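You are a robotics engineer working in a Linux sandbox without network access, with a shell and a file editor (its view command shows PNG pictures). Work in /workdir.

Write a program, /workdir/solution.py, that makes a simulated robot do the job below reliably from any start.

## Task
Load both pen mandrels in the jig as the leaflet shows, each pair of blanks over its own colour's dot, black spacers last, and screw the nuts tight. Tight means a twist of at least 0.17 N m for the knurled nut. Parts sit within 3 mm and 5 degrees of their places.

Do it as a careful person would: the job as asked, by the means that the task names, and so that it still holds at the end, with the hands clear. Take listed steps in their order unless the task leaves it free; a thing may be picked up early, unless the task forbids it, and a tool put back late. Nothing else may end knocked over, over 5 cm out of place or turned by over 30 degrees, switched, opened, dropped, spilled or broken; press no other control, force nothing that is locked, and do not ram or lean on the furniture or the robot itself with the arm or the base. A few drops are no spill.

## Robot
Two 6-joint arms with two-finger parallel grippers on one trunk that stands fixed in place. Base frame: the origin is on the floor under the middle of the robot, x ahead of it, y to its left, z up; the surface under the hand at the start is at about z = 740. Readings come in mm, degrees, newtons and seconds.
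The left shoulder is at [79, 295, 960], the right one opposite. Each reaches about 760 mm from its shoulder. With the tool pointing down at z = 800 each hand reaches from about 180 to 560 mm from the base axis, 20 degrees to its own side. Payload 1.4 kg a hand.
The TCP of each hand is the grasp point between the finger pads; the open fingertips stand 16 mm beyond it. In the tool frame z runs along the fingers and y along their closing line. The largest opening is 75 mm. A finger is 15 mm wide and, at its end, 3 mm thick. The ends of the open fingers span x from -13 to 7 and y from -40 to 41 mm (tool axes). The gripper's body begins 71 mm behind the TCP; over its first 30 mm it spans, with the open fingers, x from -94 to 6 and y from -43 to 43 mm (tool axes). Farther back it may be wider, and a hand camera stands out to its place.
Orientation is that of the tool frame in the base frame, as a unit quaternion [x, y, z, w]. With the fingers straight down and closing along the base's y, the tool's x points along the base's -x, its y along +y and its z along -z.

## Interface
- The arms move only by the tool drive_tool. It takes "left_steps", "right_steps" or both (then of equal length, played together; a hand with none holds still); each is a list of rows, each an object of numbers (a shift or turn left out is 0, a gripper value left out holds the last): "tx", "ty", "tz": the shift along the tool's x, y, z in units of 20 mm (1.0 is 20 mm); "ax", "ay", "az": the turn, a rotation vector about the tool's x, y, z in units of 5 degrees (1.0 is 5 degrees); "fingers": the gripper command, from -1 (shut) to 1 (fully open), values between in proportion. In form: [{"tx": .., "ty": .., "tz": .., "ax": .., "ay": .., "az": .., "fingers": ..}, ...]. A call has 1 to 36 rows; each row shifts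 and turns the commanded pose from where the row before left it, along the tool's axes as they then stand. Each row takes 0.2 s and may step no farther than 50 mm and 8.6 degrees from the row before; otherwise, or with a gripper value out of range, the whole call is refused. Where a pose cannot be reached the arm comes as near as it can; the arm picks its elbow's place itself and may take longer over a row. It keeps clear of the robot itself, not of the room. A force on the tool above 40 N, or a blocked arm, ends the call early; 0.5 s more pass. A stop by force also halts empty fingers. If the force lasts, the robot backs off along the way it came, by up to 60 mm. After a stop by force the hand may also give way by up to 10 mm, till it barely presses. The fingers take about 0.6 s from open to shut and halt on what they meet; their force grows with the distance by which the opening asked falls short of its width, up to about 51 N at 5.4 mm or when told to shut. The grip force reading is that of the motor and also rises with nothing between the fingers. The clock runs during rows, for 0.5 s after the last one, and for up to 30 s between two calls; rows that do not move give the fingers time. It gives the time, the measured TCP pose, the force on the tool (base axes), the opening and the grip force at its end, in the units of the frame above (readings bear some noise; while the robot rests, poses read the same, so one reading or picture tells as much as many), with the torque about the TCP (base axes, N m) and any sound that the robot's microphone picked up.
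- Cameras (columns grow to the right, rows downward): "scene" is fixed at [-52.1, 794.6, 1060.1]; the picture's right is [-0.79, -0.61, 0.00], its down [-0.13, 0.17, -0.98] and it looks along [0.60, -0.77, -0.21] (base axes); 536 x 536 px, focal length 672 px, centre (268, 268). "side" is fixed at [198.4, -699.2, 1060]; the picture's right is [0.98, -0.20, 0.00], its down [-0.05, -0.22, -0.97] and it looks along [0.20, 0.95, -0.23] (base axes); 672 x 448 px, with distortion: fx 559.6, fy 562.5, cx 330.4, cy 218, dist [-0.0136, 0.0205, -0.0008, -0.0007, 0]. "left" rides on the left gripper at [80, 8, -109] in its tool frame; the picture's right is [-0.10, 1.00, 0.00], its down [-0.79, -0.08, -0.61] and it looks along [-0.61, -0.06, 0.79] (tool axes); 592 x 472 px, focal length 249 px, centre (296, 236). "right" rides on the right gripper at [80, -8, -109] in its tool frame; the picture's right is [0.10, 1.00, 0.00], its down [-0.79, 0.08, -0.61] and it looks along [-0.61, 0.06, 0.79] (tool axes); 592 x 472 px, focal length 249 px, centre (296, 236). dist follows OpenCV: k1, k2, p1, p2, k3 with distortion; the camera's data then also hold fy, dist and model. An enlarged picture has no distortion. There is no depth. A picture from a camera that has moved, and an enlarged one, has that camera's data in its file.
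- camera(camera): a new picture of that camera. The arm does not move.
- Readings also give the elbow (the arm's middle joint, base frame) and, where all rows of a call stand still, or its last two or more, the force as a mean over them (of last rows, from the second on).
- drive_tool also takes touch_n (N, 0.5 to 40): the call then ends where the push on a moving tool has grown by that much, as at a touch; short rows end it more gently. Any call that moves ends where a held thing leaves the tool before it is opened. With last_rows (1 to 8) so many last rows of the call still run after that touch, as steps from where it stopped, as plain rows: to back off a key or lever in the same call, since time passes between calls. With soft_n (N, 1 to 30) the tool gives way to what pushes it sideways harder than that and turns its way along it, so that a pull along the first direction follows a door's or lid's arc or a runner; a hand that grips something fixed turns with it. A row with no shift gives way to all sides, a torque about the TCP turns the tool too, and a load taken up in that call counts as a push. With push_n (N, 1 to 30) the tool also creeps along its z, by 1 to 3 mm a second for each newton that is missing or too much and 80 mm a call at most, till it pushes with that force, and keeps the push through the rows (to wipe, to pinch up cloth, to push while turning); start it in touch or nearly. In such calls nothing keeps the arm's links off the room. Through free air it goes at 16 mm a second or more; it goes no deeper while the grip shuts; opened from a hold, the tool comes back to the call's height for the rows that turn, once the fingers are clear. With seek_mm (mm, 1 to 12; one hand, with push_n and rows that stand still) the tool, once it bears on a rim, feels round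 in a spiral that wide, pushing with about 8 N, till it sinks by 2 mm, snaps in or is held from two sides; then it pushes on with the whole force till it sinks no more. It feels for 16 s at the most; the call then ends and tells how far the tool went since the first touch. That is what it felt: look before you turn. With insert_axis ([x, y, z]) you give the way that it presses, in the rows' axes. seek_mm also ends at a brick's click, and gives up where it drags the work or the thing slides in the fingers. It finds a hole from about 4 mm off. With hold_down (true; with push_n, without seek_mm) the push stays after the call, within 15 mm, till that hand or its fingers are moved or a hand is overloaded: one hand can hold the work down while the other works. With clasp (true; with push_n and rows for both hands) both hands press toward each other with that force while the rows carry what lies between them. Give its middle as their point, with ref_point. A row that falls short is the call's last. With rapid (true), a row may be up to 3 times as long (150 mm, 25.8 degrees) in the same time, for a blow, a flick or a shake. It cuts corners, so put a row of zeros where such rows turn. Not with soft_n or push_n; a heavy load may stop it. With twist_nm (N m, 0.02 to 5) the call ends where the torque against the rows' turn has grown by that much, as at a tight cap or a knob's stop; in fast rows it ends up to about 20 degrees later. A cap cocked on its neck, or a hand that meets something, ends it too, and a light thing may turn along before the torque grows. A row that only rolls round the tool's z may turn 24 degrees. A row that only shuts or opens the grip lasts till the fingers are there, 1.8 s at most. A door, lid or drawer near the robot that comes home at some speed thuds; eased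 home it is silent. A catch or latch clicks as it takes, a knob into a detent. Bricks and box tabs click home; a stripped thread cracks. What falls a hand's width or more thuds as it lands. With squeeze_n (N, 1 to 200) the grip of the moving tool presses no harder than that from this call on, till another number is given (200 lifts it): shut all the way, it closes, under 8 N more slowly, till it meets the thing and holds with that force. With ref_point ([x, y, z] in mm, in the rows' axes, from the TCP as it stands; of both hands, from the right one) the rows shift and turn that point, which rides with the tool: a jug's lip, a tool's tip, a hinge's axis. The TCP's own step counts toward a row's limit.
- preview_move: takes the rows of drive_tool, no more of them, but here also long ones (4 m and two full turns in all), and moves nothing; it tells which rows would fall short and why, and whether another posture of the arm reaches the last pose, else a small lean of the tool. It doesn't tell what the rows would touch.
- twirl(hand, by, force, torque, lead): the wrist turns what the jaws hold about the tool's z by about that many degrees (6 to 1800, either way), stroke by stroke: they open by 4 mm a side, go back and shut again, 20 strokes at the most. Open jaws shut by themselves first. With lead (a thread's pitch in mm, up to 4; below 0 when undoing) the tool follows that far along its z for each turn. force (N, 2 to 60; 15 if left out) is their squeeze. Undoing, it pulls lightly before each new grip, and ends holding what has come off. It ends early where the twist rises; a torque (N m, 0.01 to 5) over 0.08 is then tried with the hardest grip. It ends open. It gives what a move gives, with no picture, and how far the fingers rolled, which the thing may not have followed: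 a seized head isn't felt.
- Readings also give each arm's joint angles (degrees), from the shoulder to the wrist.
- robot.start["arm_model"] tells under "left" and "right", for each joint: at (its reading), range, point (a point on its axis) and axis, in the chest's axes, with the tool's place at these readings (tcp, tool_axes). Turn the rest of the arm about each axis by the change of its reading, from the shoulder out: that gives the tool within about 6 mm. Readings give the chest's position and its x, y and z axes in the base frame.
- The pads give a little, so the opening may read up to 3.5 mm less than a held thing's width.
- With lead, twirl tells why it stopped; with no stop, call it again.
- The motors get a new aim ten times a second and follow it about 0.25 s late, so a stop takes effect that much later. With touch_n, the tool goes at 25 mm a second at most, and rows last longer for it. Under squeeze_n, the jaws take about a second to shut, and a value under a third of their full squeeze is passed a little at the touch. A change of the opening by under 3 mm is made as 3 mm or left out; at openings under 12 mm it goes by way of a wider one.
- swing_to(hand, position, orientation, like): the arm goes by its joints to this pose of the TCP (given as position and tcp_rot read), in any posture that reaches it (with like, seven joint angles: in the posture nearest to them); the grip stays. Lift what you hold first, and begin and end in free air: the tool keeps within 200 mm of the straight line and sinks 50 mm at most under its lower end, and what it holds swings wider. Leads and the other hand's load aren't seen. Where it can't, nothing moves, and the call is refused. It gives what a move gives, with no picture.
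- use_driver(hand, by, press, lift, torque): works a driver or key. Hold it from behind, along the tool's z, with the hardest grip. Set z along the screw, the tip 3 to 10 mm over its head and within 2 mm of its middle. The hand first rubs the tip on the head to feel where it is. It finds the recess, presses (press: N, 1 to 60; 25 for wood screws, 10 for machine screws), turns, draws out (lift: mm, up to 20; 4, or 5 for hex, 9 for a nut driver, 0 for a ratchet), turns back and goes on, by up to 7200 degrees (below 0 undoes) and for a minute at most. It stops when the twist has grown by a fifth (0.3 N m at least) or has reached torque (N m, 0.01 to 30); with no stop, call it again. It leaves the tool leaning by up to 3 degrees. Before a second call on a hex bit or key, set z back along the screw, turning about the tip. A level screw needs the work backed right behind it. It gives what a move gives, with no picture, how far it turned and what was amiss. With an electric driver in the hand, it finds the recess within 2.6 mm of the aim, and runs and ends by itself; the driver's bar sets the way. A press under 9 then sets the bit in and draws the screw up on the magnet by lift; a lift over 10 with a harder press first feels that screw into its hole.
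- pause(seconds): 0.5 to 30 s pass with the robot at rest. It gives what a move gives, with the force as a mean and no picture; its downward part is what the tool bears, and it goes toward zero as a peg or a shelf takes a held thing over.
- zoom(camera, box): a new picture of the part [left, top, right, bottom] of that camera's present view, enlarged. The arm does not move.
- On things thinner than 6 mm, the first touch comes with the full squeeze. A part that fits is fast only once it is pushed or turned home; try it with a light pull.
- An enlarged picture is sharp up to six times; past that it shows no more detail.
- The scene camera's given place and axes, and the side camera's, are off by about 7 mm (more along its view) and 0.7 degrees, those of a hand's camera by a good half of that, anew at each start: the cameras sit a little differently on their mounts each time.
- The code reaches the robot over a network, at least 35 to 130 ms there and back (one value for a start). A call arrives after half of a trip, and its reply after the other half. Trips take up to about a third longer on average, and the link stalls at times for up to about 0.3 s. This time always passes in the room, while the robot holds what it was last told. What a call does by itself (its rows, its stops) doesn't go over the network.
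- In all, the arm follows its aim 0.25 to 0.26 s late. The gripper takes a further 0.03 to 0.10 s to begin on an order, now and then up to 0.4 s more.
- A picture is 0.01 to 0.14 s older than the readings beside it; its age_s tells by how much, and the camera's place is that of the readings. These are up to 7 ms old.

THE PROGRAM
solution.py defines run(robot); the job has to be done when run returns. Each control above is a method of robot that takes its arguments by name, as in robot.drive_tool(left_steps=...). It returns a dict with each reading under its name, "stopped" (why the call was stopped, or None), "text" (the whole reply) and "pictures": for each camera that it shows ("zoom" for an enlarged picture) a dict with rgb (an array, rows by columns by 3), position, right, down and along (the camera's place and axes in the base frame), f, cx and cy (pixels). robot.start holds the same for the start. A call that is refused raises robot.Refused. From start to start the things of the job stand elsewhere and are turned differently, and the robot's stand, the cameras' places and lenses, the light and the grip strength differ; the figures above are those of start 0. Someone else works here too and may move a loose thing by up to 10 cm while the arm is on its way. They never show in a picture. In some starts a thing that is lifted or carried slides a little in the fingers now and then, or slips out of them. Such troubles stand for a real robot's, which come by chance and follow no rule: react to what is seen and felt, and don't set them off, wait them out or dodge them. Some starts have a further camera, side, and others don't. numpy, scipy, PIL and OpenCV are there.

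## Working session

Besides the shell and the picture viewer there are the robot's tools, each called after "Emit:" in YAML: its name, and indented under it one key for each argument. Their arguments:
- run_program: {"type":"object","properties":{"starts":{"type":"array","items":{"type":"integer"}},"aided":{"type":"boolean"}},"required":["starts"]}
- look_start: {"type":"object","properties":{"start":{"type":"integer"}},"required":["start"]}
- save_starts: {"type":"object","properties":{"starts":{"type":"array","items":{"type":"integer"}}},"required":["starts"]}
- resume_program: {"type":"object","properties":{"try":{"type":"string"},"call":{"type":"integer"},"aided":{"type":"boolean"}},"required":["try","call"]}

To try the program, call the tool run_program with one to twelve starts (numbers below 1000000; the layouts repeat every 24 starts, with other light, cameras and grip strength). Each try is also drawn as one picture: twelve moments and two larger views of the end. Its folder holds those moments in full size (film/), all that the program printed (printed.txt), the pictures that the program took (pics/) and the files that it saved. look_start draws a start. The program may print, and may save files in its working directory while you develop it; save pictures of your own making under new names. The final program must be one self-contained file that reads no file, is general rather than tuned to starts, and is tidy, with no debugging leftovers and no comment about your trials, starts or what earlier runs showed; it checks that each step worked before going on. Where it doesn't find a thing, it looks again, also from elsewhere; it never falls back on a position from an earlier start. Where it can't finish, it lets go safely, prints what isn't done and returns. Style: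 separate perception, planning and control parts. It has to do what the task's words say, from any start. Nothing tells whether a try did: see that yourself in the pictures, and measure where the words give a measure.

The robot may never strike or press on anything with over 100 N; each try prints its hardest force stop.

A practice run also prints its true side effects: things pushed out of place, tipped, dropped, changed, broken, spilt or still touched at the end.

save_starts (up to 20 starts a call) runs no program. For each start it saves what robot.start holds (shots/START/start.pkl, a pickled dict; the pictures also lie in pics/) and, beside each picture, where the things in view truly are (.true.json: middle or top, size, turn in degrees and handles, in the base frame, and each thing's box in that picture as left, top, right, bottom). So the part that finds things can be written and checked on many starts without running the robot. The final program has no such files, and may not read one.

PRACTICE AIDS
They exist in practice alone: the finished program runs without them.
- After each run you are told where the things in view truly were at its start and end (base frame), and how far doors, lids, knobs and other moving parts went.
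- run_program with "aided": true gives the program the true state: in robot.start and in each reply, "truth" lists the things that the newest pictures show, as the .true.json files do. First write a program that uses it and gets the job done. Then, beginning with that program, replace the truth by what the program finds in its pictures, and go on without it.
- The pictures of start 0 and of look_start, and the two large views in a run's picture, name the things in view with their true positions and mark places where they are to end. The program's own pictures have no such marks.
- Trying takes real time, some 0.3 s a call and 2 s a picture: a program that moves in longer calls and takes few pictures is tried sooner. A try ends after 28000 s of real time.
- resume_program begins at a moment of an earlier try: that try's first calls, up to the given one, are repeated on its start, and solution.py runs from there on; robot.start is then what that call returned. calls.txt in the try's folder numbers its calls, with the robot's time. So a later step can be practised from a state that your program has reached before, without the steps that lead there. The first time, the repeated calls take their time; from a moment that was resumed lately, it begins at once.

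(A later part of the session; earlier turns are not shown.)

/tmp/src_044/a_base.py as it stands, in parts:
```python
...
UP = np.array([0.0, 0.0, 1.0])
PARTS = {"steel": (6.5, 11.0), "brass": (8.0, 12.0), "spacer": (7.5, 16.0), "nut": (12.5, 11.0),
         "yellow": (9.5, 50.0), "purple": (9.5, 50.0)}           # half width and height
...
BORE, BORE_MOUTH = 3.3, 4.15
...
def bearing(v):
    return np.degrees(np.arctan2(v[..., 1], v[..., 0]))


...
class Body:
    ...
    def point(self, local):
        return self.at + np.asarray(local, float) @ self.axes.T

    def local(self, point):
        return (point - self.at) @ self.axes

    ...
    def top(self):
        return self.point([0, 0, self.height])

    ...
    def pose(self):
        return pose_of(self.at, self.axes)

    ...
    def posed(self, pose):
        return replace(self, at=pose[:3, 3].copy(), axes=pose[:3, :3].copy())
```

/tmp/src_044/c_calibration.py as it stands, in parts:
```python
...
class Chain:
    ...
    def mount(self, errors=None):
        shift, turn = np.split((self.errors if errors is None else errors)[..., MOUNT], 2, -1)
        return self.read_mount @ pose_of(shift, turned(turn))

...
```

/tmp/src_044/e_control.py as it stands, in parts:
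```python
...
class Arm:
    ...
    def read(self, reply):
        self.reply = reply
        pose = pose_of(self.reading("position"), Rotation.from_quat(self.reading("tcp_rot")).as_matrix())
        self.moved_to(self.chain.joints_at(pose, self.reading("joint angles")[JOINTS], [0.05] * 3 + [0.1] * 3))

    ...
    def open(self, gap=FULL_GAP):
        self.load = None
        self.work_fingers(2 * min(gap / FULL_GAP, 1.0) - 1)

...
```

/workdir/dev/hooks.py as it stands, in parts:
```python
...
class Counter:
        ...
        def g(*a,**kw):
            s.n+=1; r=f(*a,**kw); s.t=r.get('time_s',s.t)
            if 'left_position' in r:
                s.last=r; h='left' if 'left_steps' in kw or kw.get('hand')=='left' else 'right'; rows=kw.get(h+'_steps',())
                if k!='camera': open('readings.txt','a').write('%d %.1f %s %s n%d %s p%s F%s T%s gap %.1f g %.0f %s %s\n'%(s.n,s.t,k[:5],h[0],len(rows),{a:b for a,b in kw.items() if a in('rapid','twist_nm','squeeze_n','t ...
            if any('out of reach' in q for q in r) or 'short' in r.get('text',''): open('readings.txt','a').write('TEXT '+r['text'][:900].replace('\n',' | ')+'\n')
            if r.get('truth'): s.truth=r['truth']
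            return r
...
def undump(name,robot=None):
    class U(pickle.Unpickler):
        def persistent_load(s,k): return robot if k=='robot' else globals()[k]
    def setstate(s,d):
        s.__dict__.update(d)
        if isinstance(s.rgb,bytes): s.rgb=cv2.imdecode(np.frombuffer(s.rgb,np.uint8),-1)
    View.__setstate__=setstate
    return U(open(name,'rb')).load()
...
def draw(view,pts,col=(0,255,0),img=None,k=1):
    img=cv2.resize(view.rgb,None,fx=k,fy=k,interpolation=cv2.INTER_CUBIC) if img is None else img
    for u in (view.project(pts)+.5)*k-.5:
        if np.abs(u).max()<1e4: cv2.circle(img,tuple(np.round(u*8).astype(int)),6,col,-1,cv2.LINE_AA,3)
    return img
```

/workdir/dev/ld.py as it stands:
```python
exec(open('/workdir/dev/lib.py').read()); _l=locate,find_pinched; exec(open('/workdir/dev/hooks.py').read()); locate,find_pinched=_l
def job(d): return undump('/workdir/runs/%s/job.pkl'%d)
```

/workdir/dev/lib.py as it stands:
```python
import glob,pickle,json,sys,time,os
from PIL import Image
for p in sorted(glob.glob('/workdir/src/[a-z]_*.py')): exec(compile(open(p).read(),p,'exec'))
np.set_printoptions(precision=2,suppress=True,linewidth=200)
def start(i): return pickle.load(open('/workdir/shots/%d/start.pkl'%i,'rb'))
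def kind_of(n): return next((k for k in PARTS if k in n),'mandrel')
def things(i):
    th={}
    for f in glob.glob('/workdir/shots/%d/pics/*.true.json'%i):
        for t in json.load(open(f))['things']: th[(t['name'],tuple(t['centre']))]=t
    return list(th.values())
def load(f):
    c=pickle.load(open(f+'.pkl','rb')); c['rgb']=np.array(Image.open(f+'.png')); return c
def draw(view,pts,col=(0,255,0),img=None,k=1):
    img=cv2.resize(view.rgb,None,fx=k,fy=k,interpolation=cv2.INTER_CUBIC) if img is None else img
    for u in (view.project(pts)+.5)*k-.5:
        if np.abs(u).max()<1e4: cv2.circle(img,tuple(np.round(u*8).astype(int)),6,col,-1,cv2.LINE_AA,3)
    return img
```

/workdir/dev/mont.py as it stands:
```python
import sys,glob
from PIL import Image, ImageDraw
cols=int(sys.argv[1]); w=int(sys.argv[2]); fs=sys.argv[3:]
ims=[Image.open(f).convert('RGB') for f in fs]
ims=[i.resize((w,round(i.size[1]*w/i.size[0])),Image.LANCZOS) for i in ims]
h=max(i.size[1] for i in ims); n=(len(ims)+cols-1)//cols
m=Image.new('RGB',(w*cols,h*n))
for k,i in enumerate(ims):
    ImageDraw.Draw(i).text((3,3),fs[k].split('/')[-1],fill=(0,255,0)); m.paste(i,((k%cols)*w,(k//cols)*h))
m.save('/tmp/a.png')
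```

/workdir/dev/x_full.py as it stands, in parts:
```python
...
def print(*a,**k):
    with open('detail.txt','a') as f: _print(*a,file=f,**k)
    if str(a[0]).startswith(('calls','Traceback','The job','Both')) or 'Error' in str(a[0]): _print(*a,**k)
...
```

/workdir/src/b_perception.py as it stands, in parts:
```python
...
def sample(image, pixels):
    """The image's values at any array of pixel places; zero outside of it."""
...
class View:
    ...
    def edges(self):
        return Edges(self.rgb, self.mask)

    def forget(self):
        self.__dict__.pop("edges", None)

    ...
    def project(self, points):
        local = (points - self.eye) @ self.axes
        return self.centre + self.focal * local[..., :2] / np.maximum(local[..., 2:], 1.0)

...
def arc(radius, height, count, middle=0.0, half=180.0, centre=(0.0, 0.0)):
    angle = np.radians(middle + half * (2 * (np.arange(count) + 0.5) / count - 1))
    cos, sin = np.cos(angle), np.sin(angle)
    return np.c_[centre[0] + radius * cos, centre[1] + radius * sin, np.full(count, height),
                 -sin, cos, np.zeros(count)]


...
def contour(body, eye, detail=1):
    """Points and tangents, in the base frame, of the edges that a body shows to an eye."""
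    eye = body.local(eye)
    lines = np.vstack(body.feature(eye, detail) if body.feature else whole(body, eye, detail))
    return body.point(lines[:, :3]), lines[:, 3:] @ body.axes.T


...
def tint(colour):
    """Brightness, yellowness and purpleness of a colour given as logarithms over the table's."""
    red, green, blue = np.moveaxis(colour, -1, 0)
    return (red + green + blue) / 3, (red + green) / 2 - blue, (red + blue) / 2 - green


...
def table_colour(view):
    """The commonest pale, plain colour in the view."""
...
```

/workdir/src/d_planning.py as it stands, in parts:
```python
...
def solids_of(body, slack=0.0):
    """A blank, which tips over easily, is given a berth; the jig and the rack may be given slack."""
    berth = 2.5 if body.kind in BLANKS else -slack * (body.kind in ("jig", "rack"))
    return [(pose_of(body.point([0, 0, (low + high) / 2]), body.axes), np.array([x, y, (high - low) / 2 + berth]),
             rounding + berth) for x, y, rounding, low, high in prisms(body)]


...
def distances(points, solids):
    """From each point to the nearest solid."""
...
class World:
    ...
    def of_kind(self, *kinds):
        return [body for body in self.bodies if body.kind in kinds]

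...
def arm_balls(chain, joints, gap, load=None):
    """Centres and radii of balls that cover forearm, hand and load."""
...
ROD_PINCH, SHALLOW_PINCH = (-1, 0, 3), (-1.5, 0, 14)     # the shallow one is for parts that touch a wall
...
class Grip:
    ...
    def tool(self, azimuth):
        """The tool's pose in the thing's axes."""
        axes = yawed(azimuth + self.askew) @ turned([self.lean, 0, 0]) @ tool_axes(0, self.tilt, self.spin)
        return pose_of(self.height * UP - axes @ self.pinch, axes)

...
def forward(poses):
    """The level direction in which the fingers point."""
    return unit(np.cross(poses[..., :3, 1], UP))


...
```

```bash
cd /workdir; sed -n '/mandrel \[558/,/steel \[300/p' runs/044_start49/detail.txt | cut -c1-150 | head -70; echo; sed -n '1,/mandrel \[416/p' runs/044_start51/detail.txt | cut -c1-150; free -m; dmesg 2>/dev/null | tail -3
```

```text
  > mandrel [558. 251.] l tilt 62 lean 0.0 askew 0.0 az 190.0 310.0 cost 5.7 yellow call 138 see 27 t 267
   load [ 0.2 -0.   2.1] [ 0.2 -0.5  0.4] 0.80
   load [-0.1  0.  -0.1] [-0.   0.5 -1. ] 0.76
   load [-0.2  0.1  0.1] [ 0.  -0.1 -0.4] 0.73
   load [-0.  0.  0.] [ 0.  -0.2  1.6] 0.78
   load [-0.  0. -0.] [ 0.1  0.1 -0.2] 0.77
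   load [-0.1  0.   0. ] [-0.   0.   0.2] 0.75
   load [ 0. -0.  0.] [-0.2 -0.1  0.4] 0.79
   load [ 0.  0. -0.] [ 0.1  0.1 -0.2] 0.78
   load [-0.   0.   0.1] [-0.1 -0.1  0.2] 0.78
   load [ 0.2 -0.2 -0.1] [ 0.2  0.1 -0.4] 0.77
   load [-0.1  0.1  0. ] [-0.   0.   0.1] 0.78
Trying again: the socket is not seen where it should be.
   load [ 0. -0. -0.] [-0.   0.   0.2] 0.79
   load [ 0.1 -0.1 -0. ] [ 0.3 -0.  -1.7] 0.76
   load [-0.1  0.   0. ] [-0.3 -0.   1.6] 0.79
Trying again: the socket is not seen where it should be.
   load [-0.   0.1 -0. ] [0.1 0.  0. ] 0.78
   load [ 0.1 -0.1 -0. ] [ 0.3  0.  -1.7] 0.77
   load [-0.1  0.1 -0. ] [-0.1  0.1  1.6] 0.79
Trying again: the socket is not seen where it should be.
   load [ 0.1 -0.1 -0. ] [ 0.3 -0.  -1.7] 0.76
   load [-0.1  0.2  0. ] [-0.3  0.   1.9] 0.79
   load [-0. -0.  0.] [-0.1 -0.1  0.1] 0.79
   !1 deliver insert_mandrel find_socket look call 197 see 53 gap [5.5, 74.9]
Setback: the socket is not seen where it should be.
   load [ 0.3 -0.7  0. ] [-0.3 -0.1 -0.3] 0.75
   load [0.1 0.1 0. ] [-0.  -0.3 -0.2] 0.79
   lower 0 3.1 [571.3  99.  743.1] [-0.01  0.    1.  ]
   lower 6 14.5 [575.6  97.1 742.5] [-0.02  0.01  1.  ]
  > mandrel [576.  97.] l tilt 62 lean 0.0 askew 0.0 az 180.0 0.0 cost 6.8 yellow call 208 see 55 t 341
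   load [ 0.7 -0.4  1.8] [ 0.1 -0.3 -1.3] 0.72
   load [0.1 0.  0. ] [-0.1 -0.2  0.1] 0.70
   load [ 0.1 -0.1 -0. ] [ 0.   0.1 -0.4] 0.72
   load [-0.6  0.2 -0.1] [ 0.1  0.4 -0.3] 0.77
   load [0.2 0.  0. ] [ 0.  -0.2  0. ] 0.81
   load [0.1 0.  0. ] [ 0.  -0.1  0.1] 0.79
   load [-0.1 -0.   0. ] [-0.1 -0.1 -0.1] 0.79
   load [-0.2 -0.  -0.1] [0.  0.2 0.4] 0.75
   load [ 0.2 -0.1 -0. ] [-0.1 -0.1 -0. ] 0.78
   load [-0. -0. -0.] [ 0.1 -0.   1.7] 0.76
   load [-0.3 -0.   0. ] [-0. -0. -0.] 0.77
   load [ 0. -0.  0.] [-0.   0.1 -1.5] 0.75
   load [ 0.   0.1 -0. ] [ 0.1  0.1 -0.4] 0.76
   load [ 0.  -0.1  0. ] [-0.1  0.   0. ] 0.78
   load [0.  0.1 0. ] [ 0.1 -0.1  0.2] 0.75
   load [-0.2  0.   0.1] [ 0.   0.  -0.5] 0.77
   load [ 0.1 -0.1 -0.1] [-0.  -0.   0.1] 0.74
   load [ 0.1 -0.1  0. ] [-0.1 -0.   0.1] 0.73
   load [-0.1  0.  -0. ] [ 0.   0.1 -0.3] 0.72
   load [-0.  0.  0.] [ 0.  -0.1 -0. ] 0.73
   load [-6.2 -0.8 -0.7] [-0.4  6.4  0.1] 0.83
   stand [ 2.1  0.2 -0.8]
  > steel [300. -64.] r tilt 45 lean 0.0 askew 0.0 az 50.0 30.0 cost 4.9 yellow call 276 see 84 t 415

  > mandrel [492. 205.] l tilt 62 lean 0.0 askew 0.0 az 170.0 350.0 cost 5.5 purple call 72 see 0 t 169
   load [ 1.2 -0.5  0.8] [-0.4 -0.3 -1.6] 0.78
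   load [ 0.9 -0.3 -0.2] [0.  0.2 1. ] 0.72
   load [-0.1  0.  -0. ] [0.  0.2 1. ] 0.73
   load [-0.4  0.2  0. ] [ 0.1  0.2 -1.5] 0.76
   load [-0.2  0.1 -0.1] [0.1 0.2 0.4] 0.76
   load [-0.4  0.1  0.1] [-0.   0.  -1.4] 0.75
   load [ 0.2 -0.2 -0.1] [-0.1 -0.1  1.3] 0.78
   load [-0.1  0.1  0. ] [ 0.1  0.  -0.2] 0.76
   load [-0.1 -0.1  0. ] [-0.2 -0.1 -0.6] 0.74
   load [ 0.5  0.  -0. ] [ 0.1 -0.2  0.8] 0.77
   load [ 0.9 -0.2 -0.1] [ 0.  -0.1  2.2] 0.74
   load [ 0.1 -0.1 -0. ] [-0.   0.   0.4] 0.74
   load [-16.4   3.9  -0.2] [  0.9   8.6 -15.1] 0.77
   stand [-4.1  0.6 -0.3]
Trying again: the mandrel is not in its socket.
   load [14.8 -3.3  0.1] [-0.7 -8.2 12.4] 0.72
   load [ 0.  -0.3  0.1] [-0.2 -0.1 -0. ] 0.74
   load [ 0.1  0.1 -0.1] [0.2 0.1 0.5] 0.78
   load [-0.1  0.1  0. ] [ 0.  -0.  -0.5] 0.79
   load [ 0.1 -0.1 -0. ] [-0.   0.1  0.6] 0.77
   load [-0.  0.  0.] [ 0.  -0.1 -0.2] 0.77
   load [-0. -0.  0.] [-0.1 -0.1 -0.8] 0.77
   load [ 1.  -0.2 -0.1] [-0.  -0.4  1.7] 0.75
   load [-0.3  0.1  0. ] [ 0.   0.1 -0.7] 0.75
   load [-15.7   3.   -0. ] [  0.6   8.1 -13.2] 0.80
   stand [-4.8 -0.1 -1.1]
Trying again: the mandrel is not in its socket.
   load [15.3 -3.   0. ] [-0.6 -8.  12.5] 0.75
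   load [-0.3 -0.1 -0. ] [-0.   0.2  1.7] 0.75
   load [-0.   0.1  0. ] [ 0.   0.1 -1.2] 0.77
   load [ 0.1  0.1 -0. ] [ 0.1 -0.   0.2] 0.79
   load [-0.1 -0.   0. ] [-0.1 -0.1 -0.3] 0.78
   load [ 0.2 -0.  -0.1] [ 0.1 -0.   0.5] 0.75
   load [-0.3  0.   0.2] [-0.1 -0.1 -1. ] 0.75
   load [ 1.9 -0.4 -0.1] [-0.2 -0.9  1.7] 0.72
   load [-0.8  0.3  0. ] [ 0.1  0.3 -0.6] 0.74
   load [-16.1   3.2   0. ] [  0.6   8.3 -13.5] 0.80
   stand [-4.3  0.6 -0.8]
Trying again: the mandrel is not in its socket.
   load [15.1 -2.8 -0.2] [-0.3 -7.6 12.6] 0.72
   load [ 0.  -0.3  0. ] [-0.2 -0.1  1.5] 0.74
   load [ 0.1  0.1 -0. ] [ 0.1 -0.  -1.4] 0.76
   load [ 0. -0. -0.] [0.  0.  0.7] 0.76
   load [-0.   0.1 -0. ] [ 0.   0.  -0.2] 0.77
   load [-0.1 -0.   0. ] [-0.  -0.  -0.4] 0.77
   load [-0.  0.  0.] [0.  0.  0.8] 0.77
   load [-0.1 -0.   0. ] [-0.1 -0.1 -0.9] 0.76
   load [ 1.2 -0.2 -0. ] [-0.  -0.6  0.8] 0.74
   load [-0.2  0.   0. ] [ 0.   0.1 -0.1] 0.73
   load [-16.1   3.2  -0. ] [  0.6   8.4 -14. ] 0.79
   stand [-5.2  0.  -0.4]
   !1 deliver insert_mandrel call 204 see 60 gap [5.5, 74.9]
Setback: the mandrel is not in its socket.
   load [0.9 0.1 0. ] [ 0.  -1.4  1.2] 0.80
   load [10.7 -9.5  1.6] [-4.8 -4.7 12.6] 0.69
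   lower 0 3.0 [411.6  -2.9 743. ] [-0.01  0.01  1.  ]
   lower 6 15.1 [416.4  -6.9 743.1] [-0.03  0.02  1.  ]
  > mandrel [416.  -7.] r tilt 62 lean 0.0 askew 0.0 az 260.0 20.0 cost 5.0 yellow call 216 see 63 t 354
               total        used        free      shared  buff/cache   available
Mem:            3984         409        2762          13        1083        3575
Swap:              0           0           0
```

```bash
cd /workdir; python3 dev/mont.py 4 400 runs/044_start49/see_0{37,40,41,44,45,48}.jpg runs/044_start51/see_0{08,09,11,12,13,14,15,16,17,18}.jpg; sed -n '/^9[0-9] /p;/^1[01][0-9] /p' runs/044_start51/readings.txt | cut -c1-150
```

```text
92 202.2 swing l n0  p[426.4  61.7 926.4] F[-1.  2. -3.] T[ 0.01 -0.02 -0.03] gap 5.5 g 51  
93 204.2 drive l n7  p[421.7  23.6 927.6] F[-2.  2. -2.] T[-0.01 -0.04 -0.07] gap 5.5 g 51  
95 206.2 drive l n6  p[415.2 -17.8 927.7] F[-2.  3. -1.] T[ 0.    0.01 -0.03] gap 5.5 g 51  
97 207.9 drive l n4  p[412.  -27.8 928.2] F[-2.  3. -1.] T[ 0.   -0.01 -0.01] gap 5.5 g 51  
100 209.2 swing l n0  p[412.2 -28.  927.5] F[-1.  3. -2.] T[-0.02  0.01 -0.03] gap 5.5 g 51  
101 211.0 drive l n6  p[450.5 -17.5 937.9] F[-2.  2. -2.] T[0.04 0.08 0.02] gap 5.5 g 51  
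103 212.7 drive l n4  p[478.7  -3.2 944.7] F[-4.  2. -1.] T[0.03 0.03 0.01] gap 5.5 g 51  
105 214.8 drive l n6  p[487.9   5.8 924.8] F[-2.  3. -3.] T[-0.03 -0.05  0.02] gap 5.5 g 51  
108 217.1 drive l n6  p[487.2   6.2 914.7] F[ 0. -0. -0.] T[0.03 0.05 0.05] gap 5.5 g 51  
109 218.5 drive l n4 {'rapid': True} p[487.8   5.7 915.9] F[-0.  0. -2.] T[0.02 0.01 0.01] gap 5.5 g 50  
110 219.9 drive l n4 {'rapid': True} p[487.5   5.3 916. ] F[ 1.  0. -2.] T[-0.03  0.02 -0.02] gap 5.5 g 51  
111 221.3 drive l n4 {'rapid': True} p[487.8   5.7 914.9] F[ 0.  1. -2.] T[0.02 0.03 0.02] gap 5.5 g 51  
112 223.6 drive l n8  p[489.8   6.  891.1] F[ 0. -0. -1.] T[0.06 0.04 0.  ] gap 5.5 g 51  
113 226.2 drive l n10  p[489.8   5.  856.1] F[-1. -0.  1.] T[ 0.09  0.08 -0.04] gap 5.5 g 51  
115 229.8 drive l n11  p[489.1   6.9 922.9] F[-1.  0. -3.] T[-0.02 -0.06  0.04] gap 5.5 g 51  
117 231.5 swing l n0  p[489.2   6.8 923.3] F[-0. -1. -5.] T[-0.05 -0.03  0.02] gap 5.5 g 51  
118 233.3 drive l n6  p[457.9 -11.7 924.1] F[ 2. -2. -2.] T[ 0.   -0.02 -0.07] gap 5.5 g 51  
```

View /tmp/a.png

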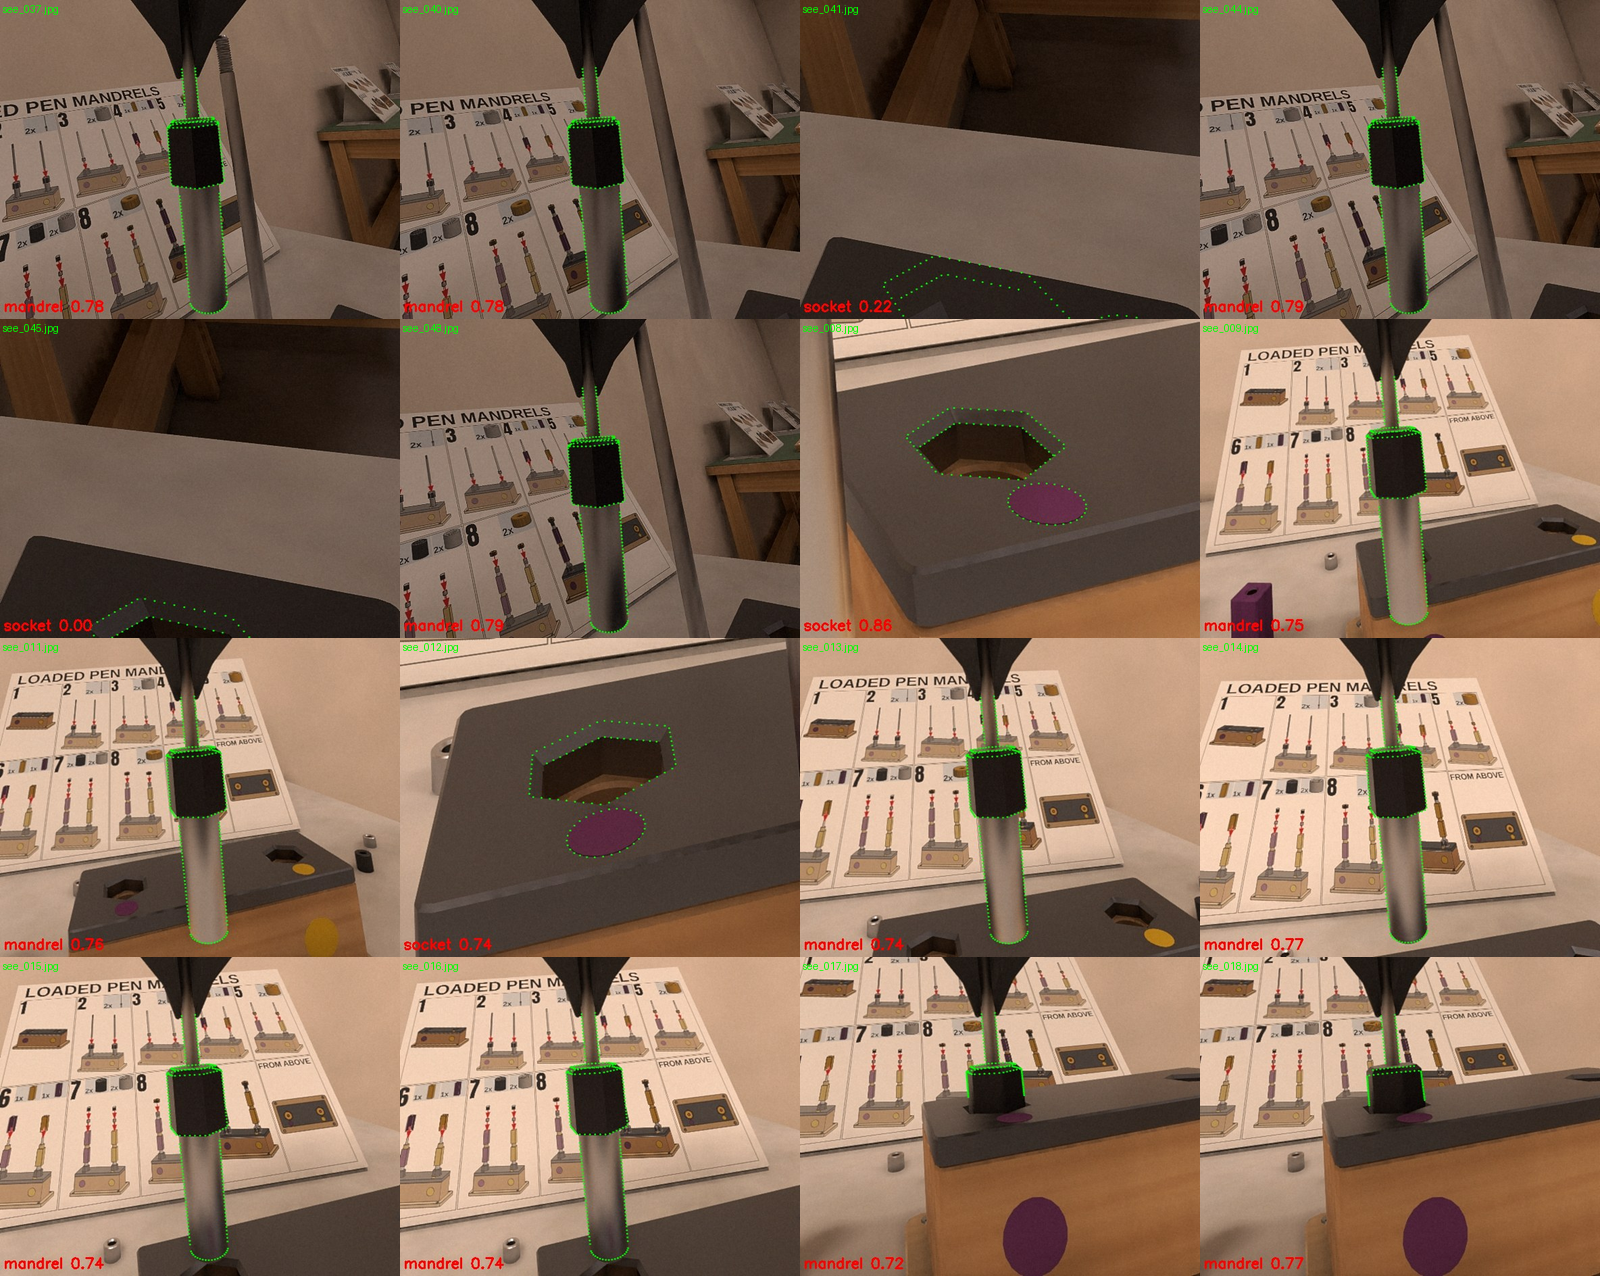

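```bash
cd /workdir; cat > /tmp/v.py <<'E'
exec(open('/workdir/dev/ld.py').read())
S=undump('/workdir/runs/044_start49/sees.pkl'); J=job('044_start49'); ch=J.arms[0].chain
for _,k,b,f,v,a,kw in S:
    if b.kind=='socket':
        l=(b.at-v.eye)@v.axes; tool=v.pose@np.linalg.inv(ch.mount()); print(k,'%.2f'%f.score,(l/l[2]).round(2),(b.at-tool[:3,3]).round(),'back %.0f'%((b.at-tool[:3,3])@forward(tool)),'tilt %.0f'%np.degrees(np.arccos(-tool[2,2])), (f.at-b.at).round(1))
print(ch.lens.size,ch.lens.focal,ch.lens.centre)
S=undump('/workdir/runs/044_start51/sees.pkl'); J=job('044_start51')
for _,k,b,f,v,a,kw in S:
    if k in(12,16,17,18,31,32): print(k,b.kind,'%.2f'%f.score,b.point(60*UP).round(1),f.point(60*UP).round(1),b.axes[:,2],f.axes[:,2],f.at.round(1))
E
python3 /tmp/v.py
```

```text
14 0.81 [-0.31 -0.7   1.  ] [  54.  -70. -122.] back 74 tilt 62 [-0.8  0.9  2. ]
18 0.73 [ 0.18 -0.75  1.  ] [  84.   16. -122.] back 74 tilt 62 [-0.7  0.2  1.3]
41 0.22 [-0.72 -0.99  1.  ] [ -22. -100. -156.] back 58 tilt 68 [-9.  -0.5  9.9]
45 0.00 [-0.71 -0.96  1.  ] [ -22. -101. -154.] back 58 tilt 68 [-5.8 -6.5 -1.7]
49 0.00 [-0.7  -0.95  1.  ] [ -22. -101. -152.] back 59 tilt 67 [-6.5 -1.8  1.1]
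53 0.00 [-0.7  -0.97  1.  ] [ -21. -101. -151.] back 57 tilt 68 [-6.4 -1.1  0.7]
73 0.77 [-0.3  -0.69  1.  ] [  74.  -45. -121.] back 73 tilt 61 [-0.8  0.1  1.2]
77 0.76 [ 0.19 -0.74  1.  ] [  72.   45. -121.] back 72 tilt 61 [-1.1 -0.3  0.6]
[592 472] 249.4 [295.5 235.5]
12 socket 0.74 [495.4   8.7 867. ] [495.1   7.9 868. ] [0. 0. 1.] [0. 0. 1.] [495.1   7.9 808. ]
16 mandrel 0.74 [493.4   7.2 880. ] [493.5   7.1 880. ] [-0. -0.  1.] [-0. -0.  1.] [493.7   7.3 820. ]
17 mandrel 0.72 [497.6   6.9 813.2] [497.4   6.7 812.5] [-0.01  0.01  1.  ] [-0.02  0.01  1.  ] [498.4   6.2 752.5]
18 mandrel 0.77 [497.6   6.9 813.2] [489.5   8.8 811.8] [-0.01  0.01  1.  ] [ 0.14 -0.02  0.99] [481.2  10.2 752.4]
31 mandrel 0.68 [497.    7.5 813.4] [497.5   7.2 812.3] [-0.01  0.    1.  ] [-0.01  0.01  1.  ] [498.3   6.8 752.4]
32 mandrel 0.80 [497.    7.5 813.4] [489.4   9.  811.8] [-0.01  0.    1.  ] [ 0.13 -0.02  0.99] [481.4  10.1 752.3]
```

```bash
cd /workdir; sed -n '/^1[4-7][0-9] /p' runs/044_start49/readings.txt | cut -c1-150; cat > /tmp/v.py <<'E'
exec(open('/workdir/dev/ld.py').read())
L=undump('/workdir/runs/044_start49/log.pkl'); J=job('044_start49'); ch=J.arms[0].chain
n=0
for l in L:
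    if l[0]=='glide' and l[7]=='mandrel' and l[1]=='left':
        p=ch.pose(l[5]); g=ch.pose(l[3][-1])
        if p[1,3]<100 and p[2,3]>950 and n<16: n+=1; print(l[3][-1].round(1),l[5].round(1),g[:3,3].round(),p[:3,3].round(),'%.0f'%bearing(forward(p)))
print(ch.limits.T)
E
python3 /tmp/v.py
```

```text
140 269.8 swing l n0  p[450.1  70.8 861.8] F[ 1. -0. -2.] T[ 0.02  0.05 -0.02] gap 29.5 g 0  
141 274.2 drive l n19  p[515.  244.3 852.7] F[-3.  1.  1.] T[-0.02 -0.06 -0.06] gap 29.5 g 0  
143 277.4 drive l n9  p[557.6 249.7 854.2] F[-3.  1.  2.] T[-0.04 -0.05  0.04] gap 29.5 g 0  
145 278.9 drive l n4 {'rapid': True} p[553.2 250.4 851.4] F[-2. -0.  0.] T[-0.03 -0.04  0.03] gap 29.5 g 0  
146 280.3 drive l n4 {'rapid': True} p[553.8 250.  852.7] F[-1.  1.  0.] T[-0.04  0.01 -0.01] gap 29.5 g 0  
147 281.7 drive l n4 {'rapid': True} p[553.8 250.9 852.8] F[ 1.  0. -0.] T[-0.04 -0.01 -0.01] gap 29.5 g 0  
148 283.1 drive l n4 {'rapid': True} p[553.5 250.3 853.5] F[ 0.  0. -1.] T[ 0.   -0.02 -0.06] gap 29.5 g 0  
149 284.4 drive l n2 {'squeeze_n': 200} p[553.5 250.3 853.6] F[ 0. -0. -0.] T[ 0.   -0.06  0.  ] gap 5.3 g 51  
150 287.2 drive l n11  p[554.4 250.1 921.3] F[ 0. -0. -4.] T[ 0.   -0.04  0.03] gap 5.5 g 51  
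152 288.2 swing l n0  p[554.4 250.4 921.5] F[ 0.  0. -4.] T[ 0.01 -0.02  0.05] gap 5.5 g 51  
153 290.1 drive l n6  p[552.8 215.8 932.2] F[ 0. -0. -4.] T[-0.02 -0.02  0.  ] gap 5.5 g 51  
155 291.9 drive l n5  p[546.1 174.2 949.9] F[ 0. -0. -4.] T[-0.05 -0.01  0.02] gap 5.5 g 51  
157 293.8 drive l n5  p[537.2 137.1 969.3] F[ 1. -1. -3.] T[ 0.01 -0.03  0.06] gap 5.5 g 51  
159 295.6 drive l n5  p[526.6 101.7 975.8] F[-0.  0. -4.] T[0.03 0.06 0.01] gap 5.5 g 51  
161 297.0 drive l n3  p[519.6  77.5 981.7] F[-1. -0. -4.] T[0.   0.08 0.07] gap 5.5 g 51  
163 298.6 drive l n4  p[507.2  47.2 989.1] F[ 1.  3. -5.] T[ 0.    0.03 -0.02] gap 5.5 g 51  
165 300.2 drive l n4  p[505.6  44.  990.5] F[ 3.  7. -4.] T[-0.01 -0.05 -0.01] gap 5.5 g 52  
167 302.3 drive l n6  p[510.2  43.  987.1] F[-1.  9.  3.] T[ 0.04  0.14 -0.12] gap 5.5 g 51  
169 303.9 drive l n4  p[515.6  46.6 963.1] F[3. 4. 4.] T[-0.13  0.27 -0.08] gap 5.5 g 51  
171 305.3 drive l n3  p[515.3  46.4 962.5] F[3. 5. 5.] T[-0.07  0.27 -0.1 ] gap 5.5 g 51  
174 307.3 drive l n5  p[516.9  48.2 964.1] F[0. 2. 0.] T[ 0.    0.11 -0.05] gap 5.5 g 51  
176 308.3 swing l n0  p[516.9  48.3 964.1] F[ 2.  2. -0.] T[-0.01  0.1  -0.07] gap 5.5 g 52  
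177 310.1 drive l n6  p[514.8  46.7 962.7] F[4. 4. 2.] T[-0.1   0.32 -0.1 ] gap 5.5 g 51  
179 311.7 drive l n4  p[515.3  47.  959.8] F[1. 6. 4.] T[-0.13  0.3  -0.07] gap 5.5 g 51  
[ 22.5  13.8 108.6  -2.7  87.   -7.1] [ 22.6  13.9 108.6  -1.9  86.9  -7.2] [523.  96. 981.] [521.  96. 978.] -28
[ 24.1  13.6 108.4  -3.5  83.   -7.8] [ 24.3  13.8 108.4  -3.1  83.1  -8.1] [515.  72. 987.] [513.  72. 984.] -33
[ 27.4  13.2 108.   -5.2  75.2  -9.2] [ 26.5  13.6 108.3  -4.4  78.2 -10.3] [ 493.   26. 1001.] [500.  42. 991.] -41
[ 29.9  12.9 107.8  -6.6  69.  -10.4] [ 26.8  13.5 108.4  -4.6  77.1 -12.6] [ 472.   -7. 1011.] [499.  39. 992.] -43
[ 28.3  15.6 111.   -9.4  68.3 -12. ] [ 25.7  14.3 110.6 -10.1  73.7 -13.8] [477.   6. 974.] [503.  38. 989.] -45
[ 26.6  18.5 114.7 -12.6  67.5 -13.9] [ 24.4  17.1 113.9 -17.2  71.4 -14.7] [478.  23. 933.] [509.  41. 965.] -46
[ 26.4  18.9 115.1 -13.   67.4 -14.1] [ 24.4  17.1 114.  -17.2  71.3 -14.6] [477.  25. 928.] [509.  41. 964.] -46
[ 24.5  17.3 113.9 -17.3  71.2 -14.6] [ 24.2  17.  113.9 -17.4  71.6 -14.6] [508.  40. 964.] [510.  43. 966.] -46
[ 25.9  17.3 115.4 -15.1  66.8 -12.7] [ 24.3  17.  114.3 -17.6  71.3 -13.7] [482.  24. 947.] [508.  41. 964.] -46
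[ 26.1  19.  115.2 -13.4  66.8 -14.3] [ 24.3  17.4 114.2 -17.6  71.3 -14.8] [478.  25. 929.] [509.  42. 962.] -46
[ 24.4  17.4 114.3 -17.8  71.2 -14.8] [ 24.2  17.3 114.3 -17.8  71.5 -14.8] [508.  41. 961.] [510.  44. 963.] -46
[ 25.9  17.2 115.5 -15.3  66.8 -12.5] [ 24.2  17.2 114.3 -17.6  71.3 -13.8] [482.  24. 948.] [508.  42. 962.] -46
[ 26.1  18.9 115.3 -13.5  66.9 -14.2] [ 24.3  17.5 114.3 -17.6  71.3 -14.6] [478.  25. 929.] [509.  42. 959.] -46
[ 24.4  17.6 114.3 -17.8  71.1 -14.7] [ 24.1  17.4 114.3 -17.8  71.5 -14.5] [508.  41. 959.] [510.  44. 961.] -46
[ 26.6  18.  116.5 -15.1  69.3 -12.9] [ 24.3  17.5 114.9 -18.7  71.6 -13.2] [478.  27. 932.] [508.  42. 959.] -46
[ 26.9  18.1 116.7 -14.8  69.  -12.7] [ 24.4  17.5 115.  -18.8  71.6 -13. ] [475.  25. 929.] [508.  42. 959.] -45
[[-144.  -84.   24.  -84.    6. -114.]
 [ 169.  114.  171.   84.  174.  114.]]
```

```bash
cd /workdir; cat > /tmp/v.py <<'E'
exec(open('/workdir/dev/ld.py').read())
L=undump('/workdir/runs/044_start49/log.pkl'); J=job('044_start49'); ch=J.arms[0].chain; W=J.world
S=undump('/workdir/runs/044_start49/sees.pkl')
print([b.at.round(1) for b in W.of_kind('mandrel')])
_,k,b,f,v,a,kw=[s for s in S if s[1]==33][0]; tool=v.pose@np.linalg.inv(ch.mount()); load=f.posed(np.linalg.inv(tool)@f.pose); print(k,f.kind,load.local(ROD_PINCH))
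sol=solids_of(W.stacks[0].bodies[0]); print(W.stacks[0].bodies[0].at)
n=0
for l in L:
    if l[0]=='glide' and l[7]=='mandrel' and l[1]=='left':
        p=ch.pose(l[5])
        if p[1,3]<140 and p[2,3]>950 and n<8:
            n+=1
            for q in l[3][:-2]:
                c,r=arm_balls(ch,q,5.5,load); d=distances(c,sol)-r
                print(ch.pose(q)[:3,3].round(),'%.1f'%d.min(),d.argmin(),len(d),(ch.pose(q)@load.pose)[:3,3].round())
E
python3 /tmp/v.py
```

```text
[array([488.5,  51.5, 750.6]), array([486.9, -60.3, 750.1])]
33 mandrel [ -0.29  -0.4  102.74]
[488.49  51.5  750.64]
[540. 157. 961.] 70.3 102 152 [540. 164. 858.]
[530. 125. 975.] 56.4 106 152 [531. 134. 872.]
[ 474.   -4. 1003.] 33.0 34 152 [481. -14. 900.]
```

```bash
cd /workdir; sed -i 's/l\[3\]\[:-2\]/l[3]/' /tmp/v.py; python3 /tmp/v.py
```

```text
[array([488.5,  51.5, 750.6]), array([486.9, -60.3, 750.1])]
33 mandrel [ -0.29  -0.4  102.74]
[488.49  51.5  750.64]
[540. 157. 961.] 70.3 102 152 [540. 164. 858.]
[536. 144. 967.] 63.9 102 152 [536. 152. 864.]
[532. 133. 972.] 59.8 106 152 [533. 143. 869.]
[530. 125. 975.] 56.4 106 152 [531. 134. 872.]
[527. 113. 977.] 49.5 78 152 [530. 121. 874.]
[523.  96. 981.] 35.5 79 152 [526. 102. 878.]
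[515.  72. 987.] 13.9 70 152 [519.  74. 884.]
[505.  49. 994.] 1.7 66 152 [511.  47. 891.]
[ 493.   26. 1001.] 10.9 25 152 [500.  21. 898.]
[ 480.    5. 1008.] 29.4 29 152 [488.  -4. 905.]
[ 472.   -7. 1011.] 40.1 34 152 [480. -17. 909.]
[ 474.   -4. 1003.] 33.0 34 152 [481. -14. 900.]
[475.  -0. 991.] 23.2 34 152 [481.  -8. 889.]
[477.   6. 974.] 12.8 39 152 [482.  -0. 871.]
[478.  15. 952.] 5.9 38 152 [481.  11. 849.]
[478.  23. 933.] 0.5 37 152 [479.  21. 830.]
[477.  25. 928.] 0.0 36 152 [479.  23. 825.]
```

```bash
cd /workdir; cat > /tmp/v.py <<'E'
exec(open('/workdir/dev/ld.py').read())
ims=[]
for s in range(49,57):
    try: I=undump('/workdir/runs/044_start%d/ids.pkl'%s)
    except Exception as e: print(s,e); continue
    for n,pl,v,b in I:
        if b.score>0.5 and not b.lying and b.kind in('steel','spacer','brass'):
            img=draw(v,contour(b,v.eye,2)[0][::3],k=2); px=((v.project(b.middle)+.5)*2).astype(int)
            pad=cv2.copyMakeBorder(img,70,70,70,70,cv2.BORDER_CONSTANT); c=np.ascontiguousarray(pad[px[1]:px[1]+140,px[0]:px[0]+140])
            r,h=PARTS[b.kind]; face=np.median(sample(v.edges.colour,v.project(b.point(arc((r+BORE_MOUTH)/2,h,12)[:,:3]))),0); bore=sample(v.edges.colour,v.project(b.top[None]))[0]
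            t=tint(face-table_colour(v))
            cv2.putText(c,'%d %s %.2f'%(s,b.kind[:2],b.score),(2,12),0,.42,(255,255,255),1); cv2.putText(c,'%.1f %.1f %.1f b%.1f'%(*t,(face-bore).mean()),(2,135),0,.4,(255,255,255),1); ims.append(c); v.forget()
print(len(ims)); ims+=[ims[0]*0]*(-len(ims)%11)
cv2.imwrite('/tmp/a.png',np.vstack([np.hstack(ims[i:i+11]) for i in range(0,len(ims),11)])[...,::-1])
E
python3 /tmp/v.py; for s in 50 52 54; do echo == $s; grep -E '^ *>|Trying|Setback| !|review|INJECT|truth' runs/044_start$s/detail.txt | grep -v 'on purpose\|engage call' | cut -c1-130 | sed 's/\[ */[/g; s/\. / /g; s/\.\]/]/g; s/np.float64//; s/array//; s/lean 0.0 askew 0.0 //' | grep -A2 -E 'INJECT|Setback|Trying' | grep -v '^--' | cut -c1-120; done
```

```text
43
== 50
   INJECT steel [-42 -35 219] call 187
   truth [('steel b', [307, -233, 745], 0, [-114.0, -232.0, 4.0]), ('steel b', [363, -38, 746], 90, [-58.0, -37.0, 5.0])
   review 2 [('steel', ([344., -39., 746]), np.True_, 87, (0.68))] []
   INJECT steel [-30 -60 225] call 239
   truth [('steel b', [341, -50, 746], 90, [-80.0, -49.0, 5.0]), ('steel b', [363, -38, 746], 90, [-58.0, -37.0, 5.0]), 
   review 2 [('steel', ([323., -51., 746]), np.True_, 69, (0.7))] []
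   INJECT yellow [-44 -37 221] call 367
   truth [('yellow ', [395, -38, 774], 0, [-26.0, -37.0, 33.0]), ('yellow ', [295, 164, 765], 0, [-126.0, 165.0, 24.0])]
   review 3 [('yellow', ([375., -38., 769]), np.False_, 90, (0.98))] []
   INJECT purple [-10  -2 223] call 421
   truth [('purple ', [306, 3, 765], 0, [-115.0, 4.0, 24.0]), ('purple ', [430, -1, 832], 0, [9.0, 0.0, 91.0])]
   review 4 [('purple', ([411.,  -3., 833]), np.False_, 89, (0.94))] []
   INJECT brass [-24  -4 217] call 564
   truth [('brass b', [552, 95, 746], 0, [131.0, 97.0, 5.0]), ('brass b', [415, -4, 813], 0, [-6.0, -3.0, 72.0])]
   review 6 [('brass', ([396.,  -5., 814]), np.False_, 0, (0.92))] []
   INJECT brass [-31  -6 223] call 650
   truth [('brass b', [552, 95, 746], 0, [131.0, 97.0, 5.0]), ('brass b', [408, -6, 813], 0, [-13.0, -5.0, 72.0])]
   review 4 [('brass', ([391.,  -8., 814]), np.False_, 0, (0.84))] []
Setback: the fingers do not get round the yellow.
  > yellow [379 -40] l tilt 48 az 270.0 0.0 cost 10.2 yellow call 876 see 515 t 1557
  > steel [328 -53] r tilt 68 lean 0.0 askew 0 az 90.0 60.0 cost 6.2 [290  40] call 917 see 526 t 1630
Setback: the fingers do not get round the steel.
  > steel [294 -44] r tilt 68 lean 0.0 askew 0 az 90.0 50.0 cost 7.5 [290 -40] call 1046 see 625 t 1865
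   !9 take take take call 1104 see 629 gap [22.7, 25.2]
Setback: the fingers do not get round the steel.
  > steel [294 -45] r tilt 68 lean 0.0 askew 0 az 90.0 50.0 cost 10.6 [290 -40] call 1107 see 629 t 1979
   !10 take take take call 1166 see 633 gap [22.7, 25.2]
Setback: the fingers do not get round the steel.
  > steel [288 -40] r tilt 76 lean 0.0 askew 0 az 90.0 50.0 cost 15.5 [290 -40] call 1169 see 633 t 2085
   !11 take take take call 1227 see 637 gap [22.7, 25.1]
Setback: the fingers do not get round the steel.
  > steel [291 -43] r tilt 68 lean 0.0 askew 0 az 90.0 50.0 cost 17.2 [290 -40] call 1232 see 637 t 2192
   !12 take take take call 1290 see 641 gap [22.7, 24.5]
Setback: the fingers do not get round the steel.
  > steel [294 -45] r tilt 68 lean 0.0 askew 0 az 90.0 50.0 cost 19.5 [290 -40] call 1295 see 641 t 2301
   !13 take take take call 1355 see 645 gap [22.7, 24.9]
Setback: the fingers do not get round the steel.
  > steel [287 -39] r tilt 76 lean 0.0 askew 0 az 90.0 50.0 cost 24.6 [290 -40] call 1358 see 645 t 2412
   !14 take take take call 1416 see 649 gap [22.7, 24.8]
Setback: the fingers do not get round the steel.
  > steel [293 -43] r tilt 68 lean 0.0 askew 0 az 90.0 50.0 cost 25.7 [290 -40] call 1421 see 649 t 2522
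   !15 take take take call 1479 see 653 gap [22.7, 24.8]
Setback: the fingers do not get round the steel.
  > steel [295 -46] r tilt 68 lean 0.0 askew 0 az 90.0 50.0 cost 28.3 [290 -40] call 1482 see 653 t 2636
   !16 take take take call 1541 see 657 gap [22.7, 24.8]
Setback: the fingers do not get round the steel.
  > steel [295 -48] r tilt 68 lean 0.0 askew 0 az 90.0 50.0 cost 31.4 [290 -40] call 1544 see 657 t 2751
   !17 take take take call 1603 see 661 gap [22.7, 24.8]
Setback: the fingers do not get round the steel.
  > steel [288 -42] r tilt 76 lean 0.0 askew 0 az 90.0 50.0 cost 36.3 [290 -40] call 1608 see 661 t 2859
   !18 take take take call 1667 see 665 gap [22.7, 24.9]
Setback: the fingers do not get round the steel.
  > steel [292 -45] r tilt 68 lean 0.0 askew 0 az 90.0 50.0 cost 37.9 [290 -40] call 1672 see 665 t 2968
   !19 take take take call 1730 see 669 gap [22.7, 24.9]
Setback: the fingers do not get round the steel.
  > steel [295 -48] r tilt 68 lean 0.0 askew 0 az 90.0 50.0 cost 40.2 [290 -40] call 1735 see 669 t 3075
   !20 take take take call 1793 see 673 gap [22.7, 24.9]
Setback: the fingers do not get round the steel.
  > steel [287 -41] r tilt 76 lean 0.0 askew 0 az 90.0 50.0 cost 45.6 [290 -40] call 1796 see 673 t 3183
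   !21 take take take call 1807 see 675 gap [22.7, 24.8]
Setback: the fingers do not get round the steel.
  > steel [290 -45] r tilt 76 lean 0.0 askew 0 az 90.0 50.0 cost 48.3 [290 -40] call 1812 see 675 t 3206
   !22 take take take come_from_above look call 1816 see 676 gap [22.7, 25.2]
Setback: the steel is not seen where it should be.
   truth [('steel b', [440, -55, 952], 0, [19.0, -54.0, 211.0]), ('steel b', [309, -38, 745], 180, [-112.0, -37.0, 4.0])
   review 2 [('steel', ([291., -40., 746]), np.False_, 0, (0.84))] []
   INJECT spacer [-4 -84 223] call 1890
   truth [('black s', [352, -84, 748], 0, [-69.0, -83.0, 7.0]), ('black s', [351, -213, 748], 0, [-70.0, -212.0, 7.0])]
   review 2 [('spacer', ([334., -86., 748]), np.False_, 0, (0.94))] []
== 52
   INJECT steel [-35  51 216] call 238
   truth [('steel b', [343, -217, 745], 0, [-188.0, 50.0, 5.0]), ('steel b', [300, -299, 746], 90, [-160.0, -39.0, 6.0])
   review 4 [('steel', ([286., -305.,  746]), np.True_, 90, (0.67))] []
   INJECT steel [-36  29 225] call 303
   truth [('steel b', [343, -217, 745], 0, [-188.0, 50.0, 5.0]), ('steel b', [300, -299, 746], 90, [-160.0, -39.0, 6.0])
   review 4 [('steel', ([336., -171.,  746]), np.True_, 17, (0.74))] []
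   INJECT yellow [-20 -21 218] call 444
   truth [('yellow ', [423, -381, 832], 0, [-15.0, -9.0, 92.0]), ('yellow ', [423, -124, 765], 0, [-197.0, 172.0, 25.0])
   review 4 [('yellow', ([410., -384.,  832]), np.False_, 47, (0.97))] []
   INJECT purple [-6  85 216] call 561
   truth [('purple ', [337, -336, 765], 0, [-108.0, -39.0, 25.0]), ('purple ', [566, -313, 750], 90, [38.0, 140.0, 10.0]
   review 2 [('purple', ([554., -317.,  750]), np.True_, -2, (0.99))] []
   INJECT brass [-45  80 219] call 642
   truth [('brass b', [433, -528, 746], 0, [96.0, -106.0, 6.0]), ('brass b', [384, -216, 747], 90, [-159.0, 80.0, 7.0])]
   review 3 [('brass', ([371., -220.,  748]), np.True_, 28, (0.76))] []
   INJECT brass [-26  80 219] call 687
   truth [('brass b', [490, -307, 813], 0, [-20.0, 90.0, 73.0]), ('brass b', [384, -216, 747], 90, [-159.0, 80.0, 7.0])]
   review 11 [('brass', ([478., -311.,  813]), np.False_, 0, (0.86))] []
   INJECT spacer [-43  54 218] call 1245
   truth [('black s', [242, -305, 748], 0, [-197.0, -84.0, 8.0]), ('black s', [459, -313, 757], 0, [-38.0, 64.0, 17.0])]
   review 4 [('spacer', ([448., -317.,  756]), np.False_, 0, (0.9))] []
Setback: the right arm was stopped: stopped in row 6 (right hand): the force on the tool passed its limit at 40 N (the r
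   truth [('black s', [492, -343, 966], 0, [7.0, 66.0, 226.0]), ('black s', [459, -313, 757], 0, [-38.0, 64.0, 17.0])]
   review 11 [('spacer', ([447., -317.,  756]), np.False_, 0, (0.93))] []
== 54
   INJECT steel [-1 -78 219] call 247
   truth [('steel b', [524, 82, 745], 0, [22.0, 123.0, 5.0]), ('steel b', [618, -116, 745], 0, [111.0, -77.0, 5.0]), ('s
   review 4 [('steel', ([507., -120.,  813]), np.False_, 0, (0.82))] []
   INJECT steel [-8  -9 220] call 332
   truth [('steel b', [524, 82, 745], 0, [22.0, 123.0, 5.0]), ('steel b', [618, -116, 745], 0, [111.0, -77.0, 5.0]), ('s
   review 4 [('steel', ([500., -51., 813]), np.False_, 0, (0.78))] []
   INJECT yellow [-34 -56 222] call 492
   truth [('yellow ', [421, -105, 754], 102, [-86.0, -61.0, 14.0])]
   review 3 [('yellow', ([426., -101.,  765]), np.False_, 92, (0.92))] []
Setback: the yellow is not seen where it should be.
   truth [('yellow ', [421, -105, 754], 102, [-86.0, -61.0, 14.0])]
   review 4 [('yellow', ([438., -100.,  750]), np.True_, 91, (0.78))] []
   INJECT purple [-32  40 216] call 567
   truth [('purple ', [409, -15, 750], 90, [-96.0, 29.0, 10.0]), ('purple ', [567, 129, 765], 0, [66.0, 169.0, 25.0])]
   review 2 [('purple', ([424.,  -8., 750]), np.True_, 89, (0.98))] []
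   INJECT brass [-28 -63 217] call 790
   truth [('brass b', [463, -113, 813], 0, [-44.0, -70.0, 73.0]), ('brass b', [576, -170, 746], 0, [67.0, -130.0, 6.0])]
   review 5 [('brass', ([480., -105.,  813]), np.False_, 0, (0.8))] []
   INJECT brass [-12 -24 215] call 869
   truth [('brass b', [478, -74, 813], 0, [-28.0, -31.0, 73.0]), ('brass b', [576, -170, 746], 0, [67.0, -130.0, 6.0])]
   review 9 [('brass', ([494., -67., 813]), np.False_, 0, (0.89))] []
Setback: the yellow is not seen where it should be.
   truth [('yellow ', [421, -105, 754], 102, [-86.0, -61.0, 14.0]), ('yellow ', [490, -105, 860], 0, [-17.0, -63.0, 120.
   review 3 [('yellow', ([439., -100.,  750]), np.True_, 95, (0.72))] []
   INJECT spacer [-30 -78 221] call 1388
   truth [('black s', [363, -209, 748], 0, [-147.0, -163.0, 8.0]), ('black s', [351, -49, 748], 0, [-155.0, -3.0, 8.0])]
   review 2 [('spacer', ([366., -46., 748]), np.False_, 0, (0.91))] []
```

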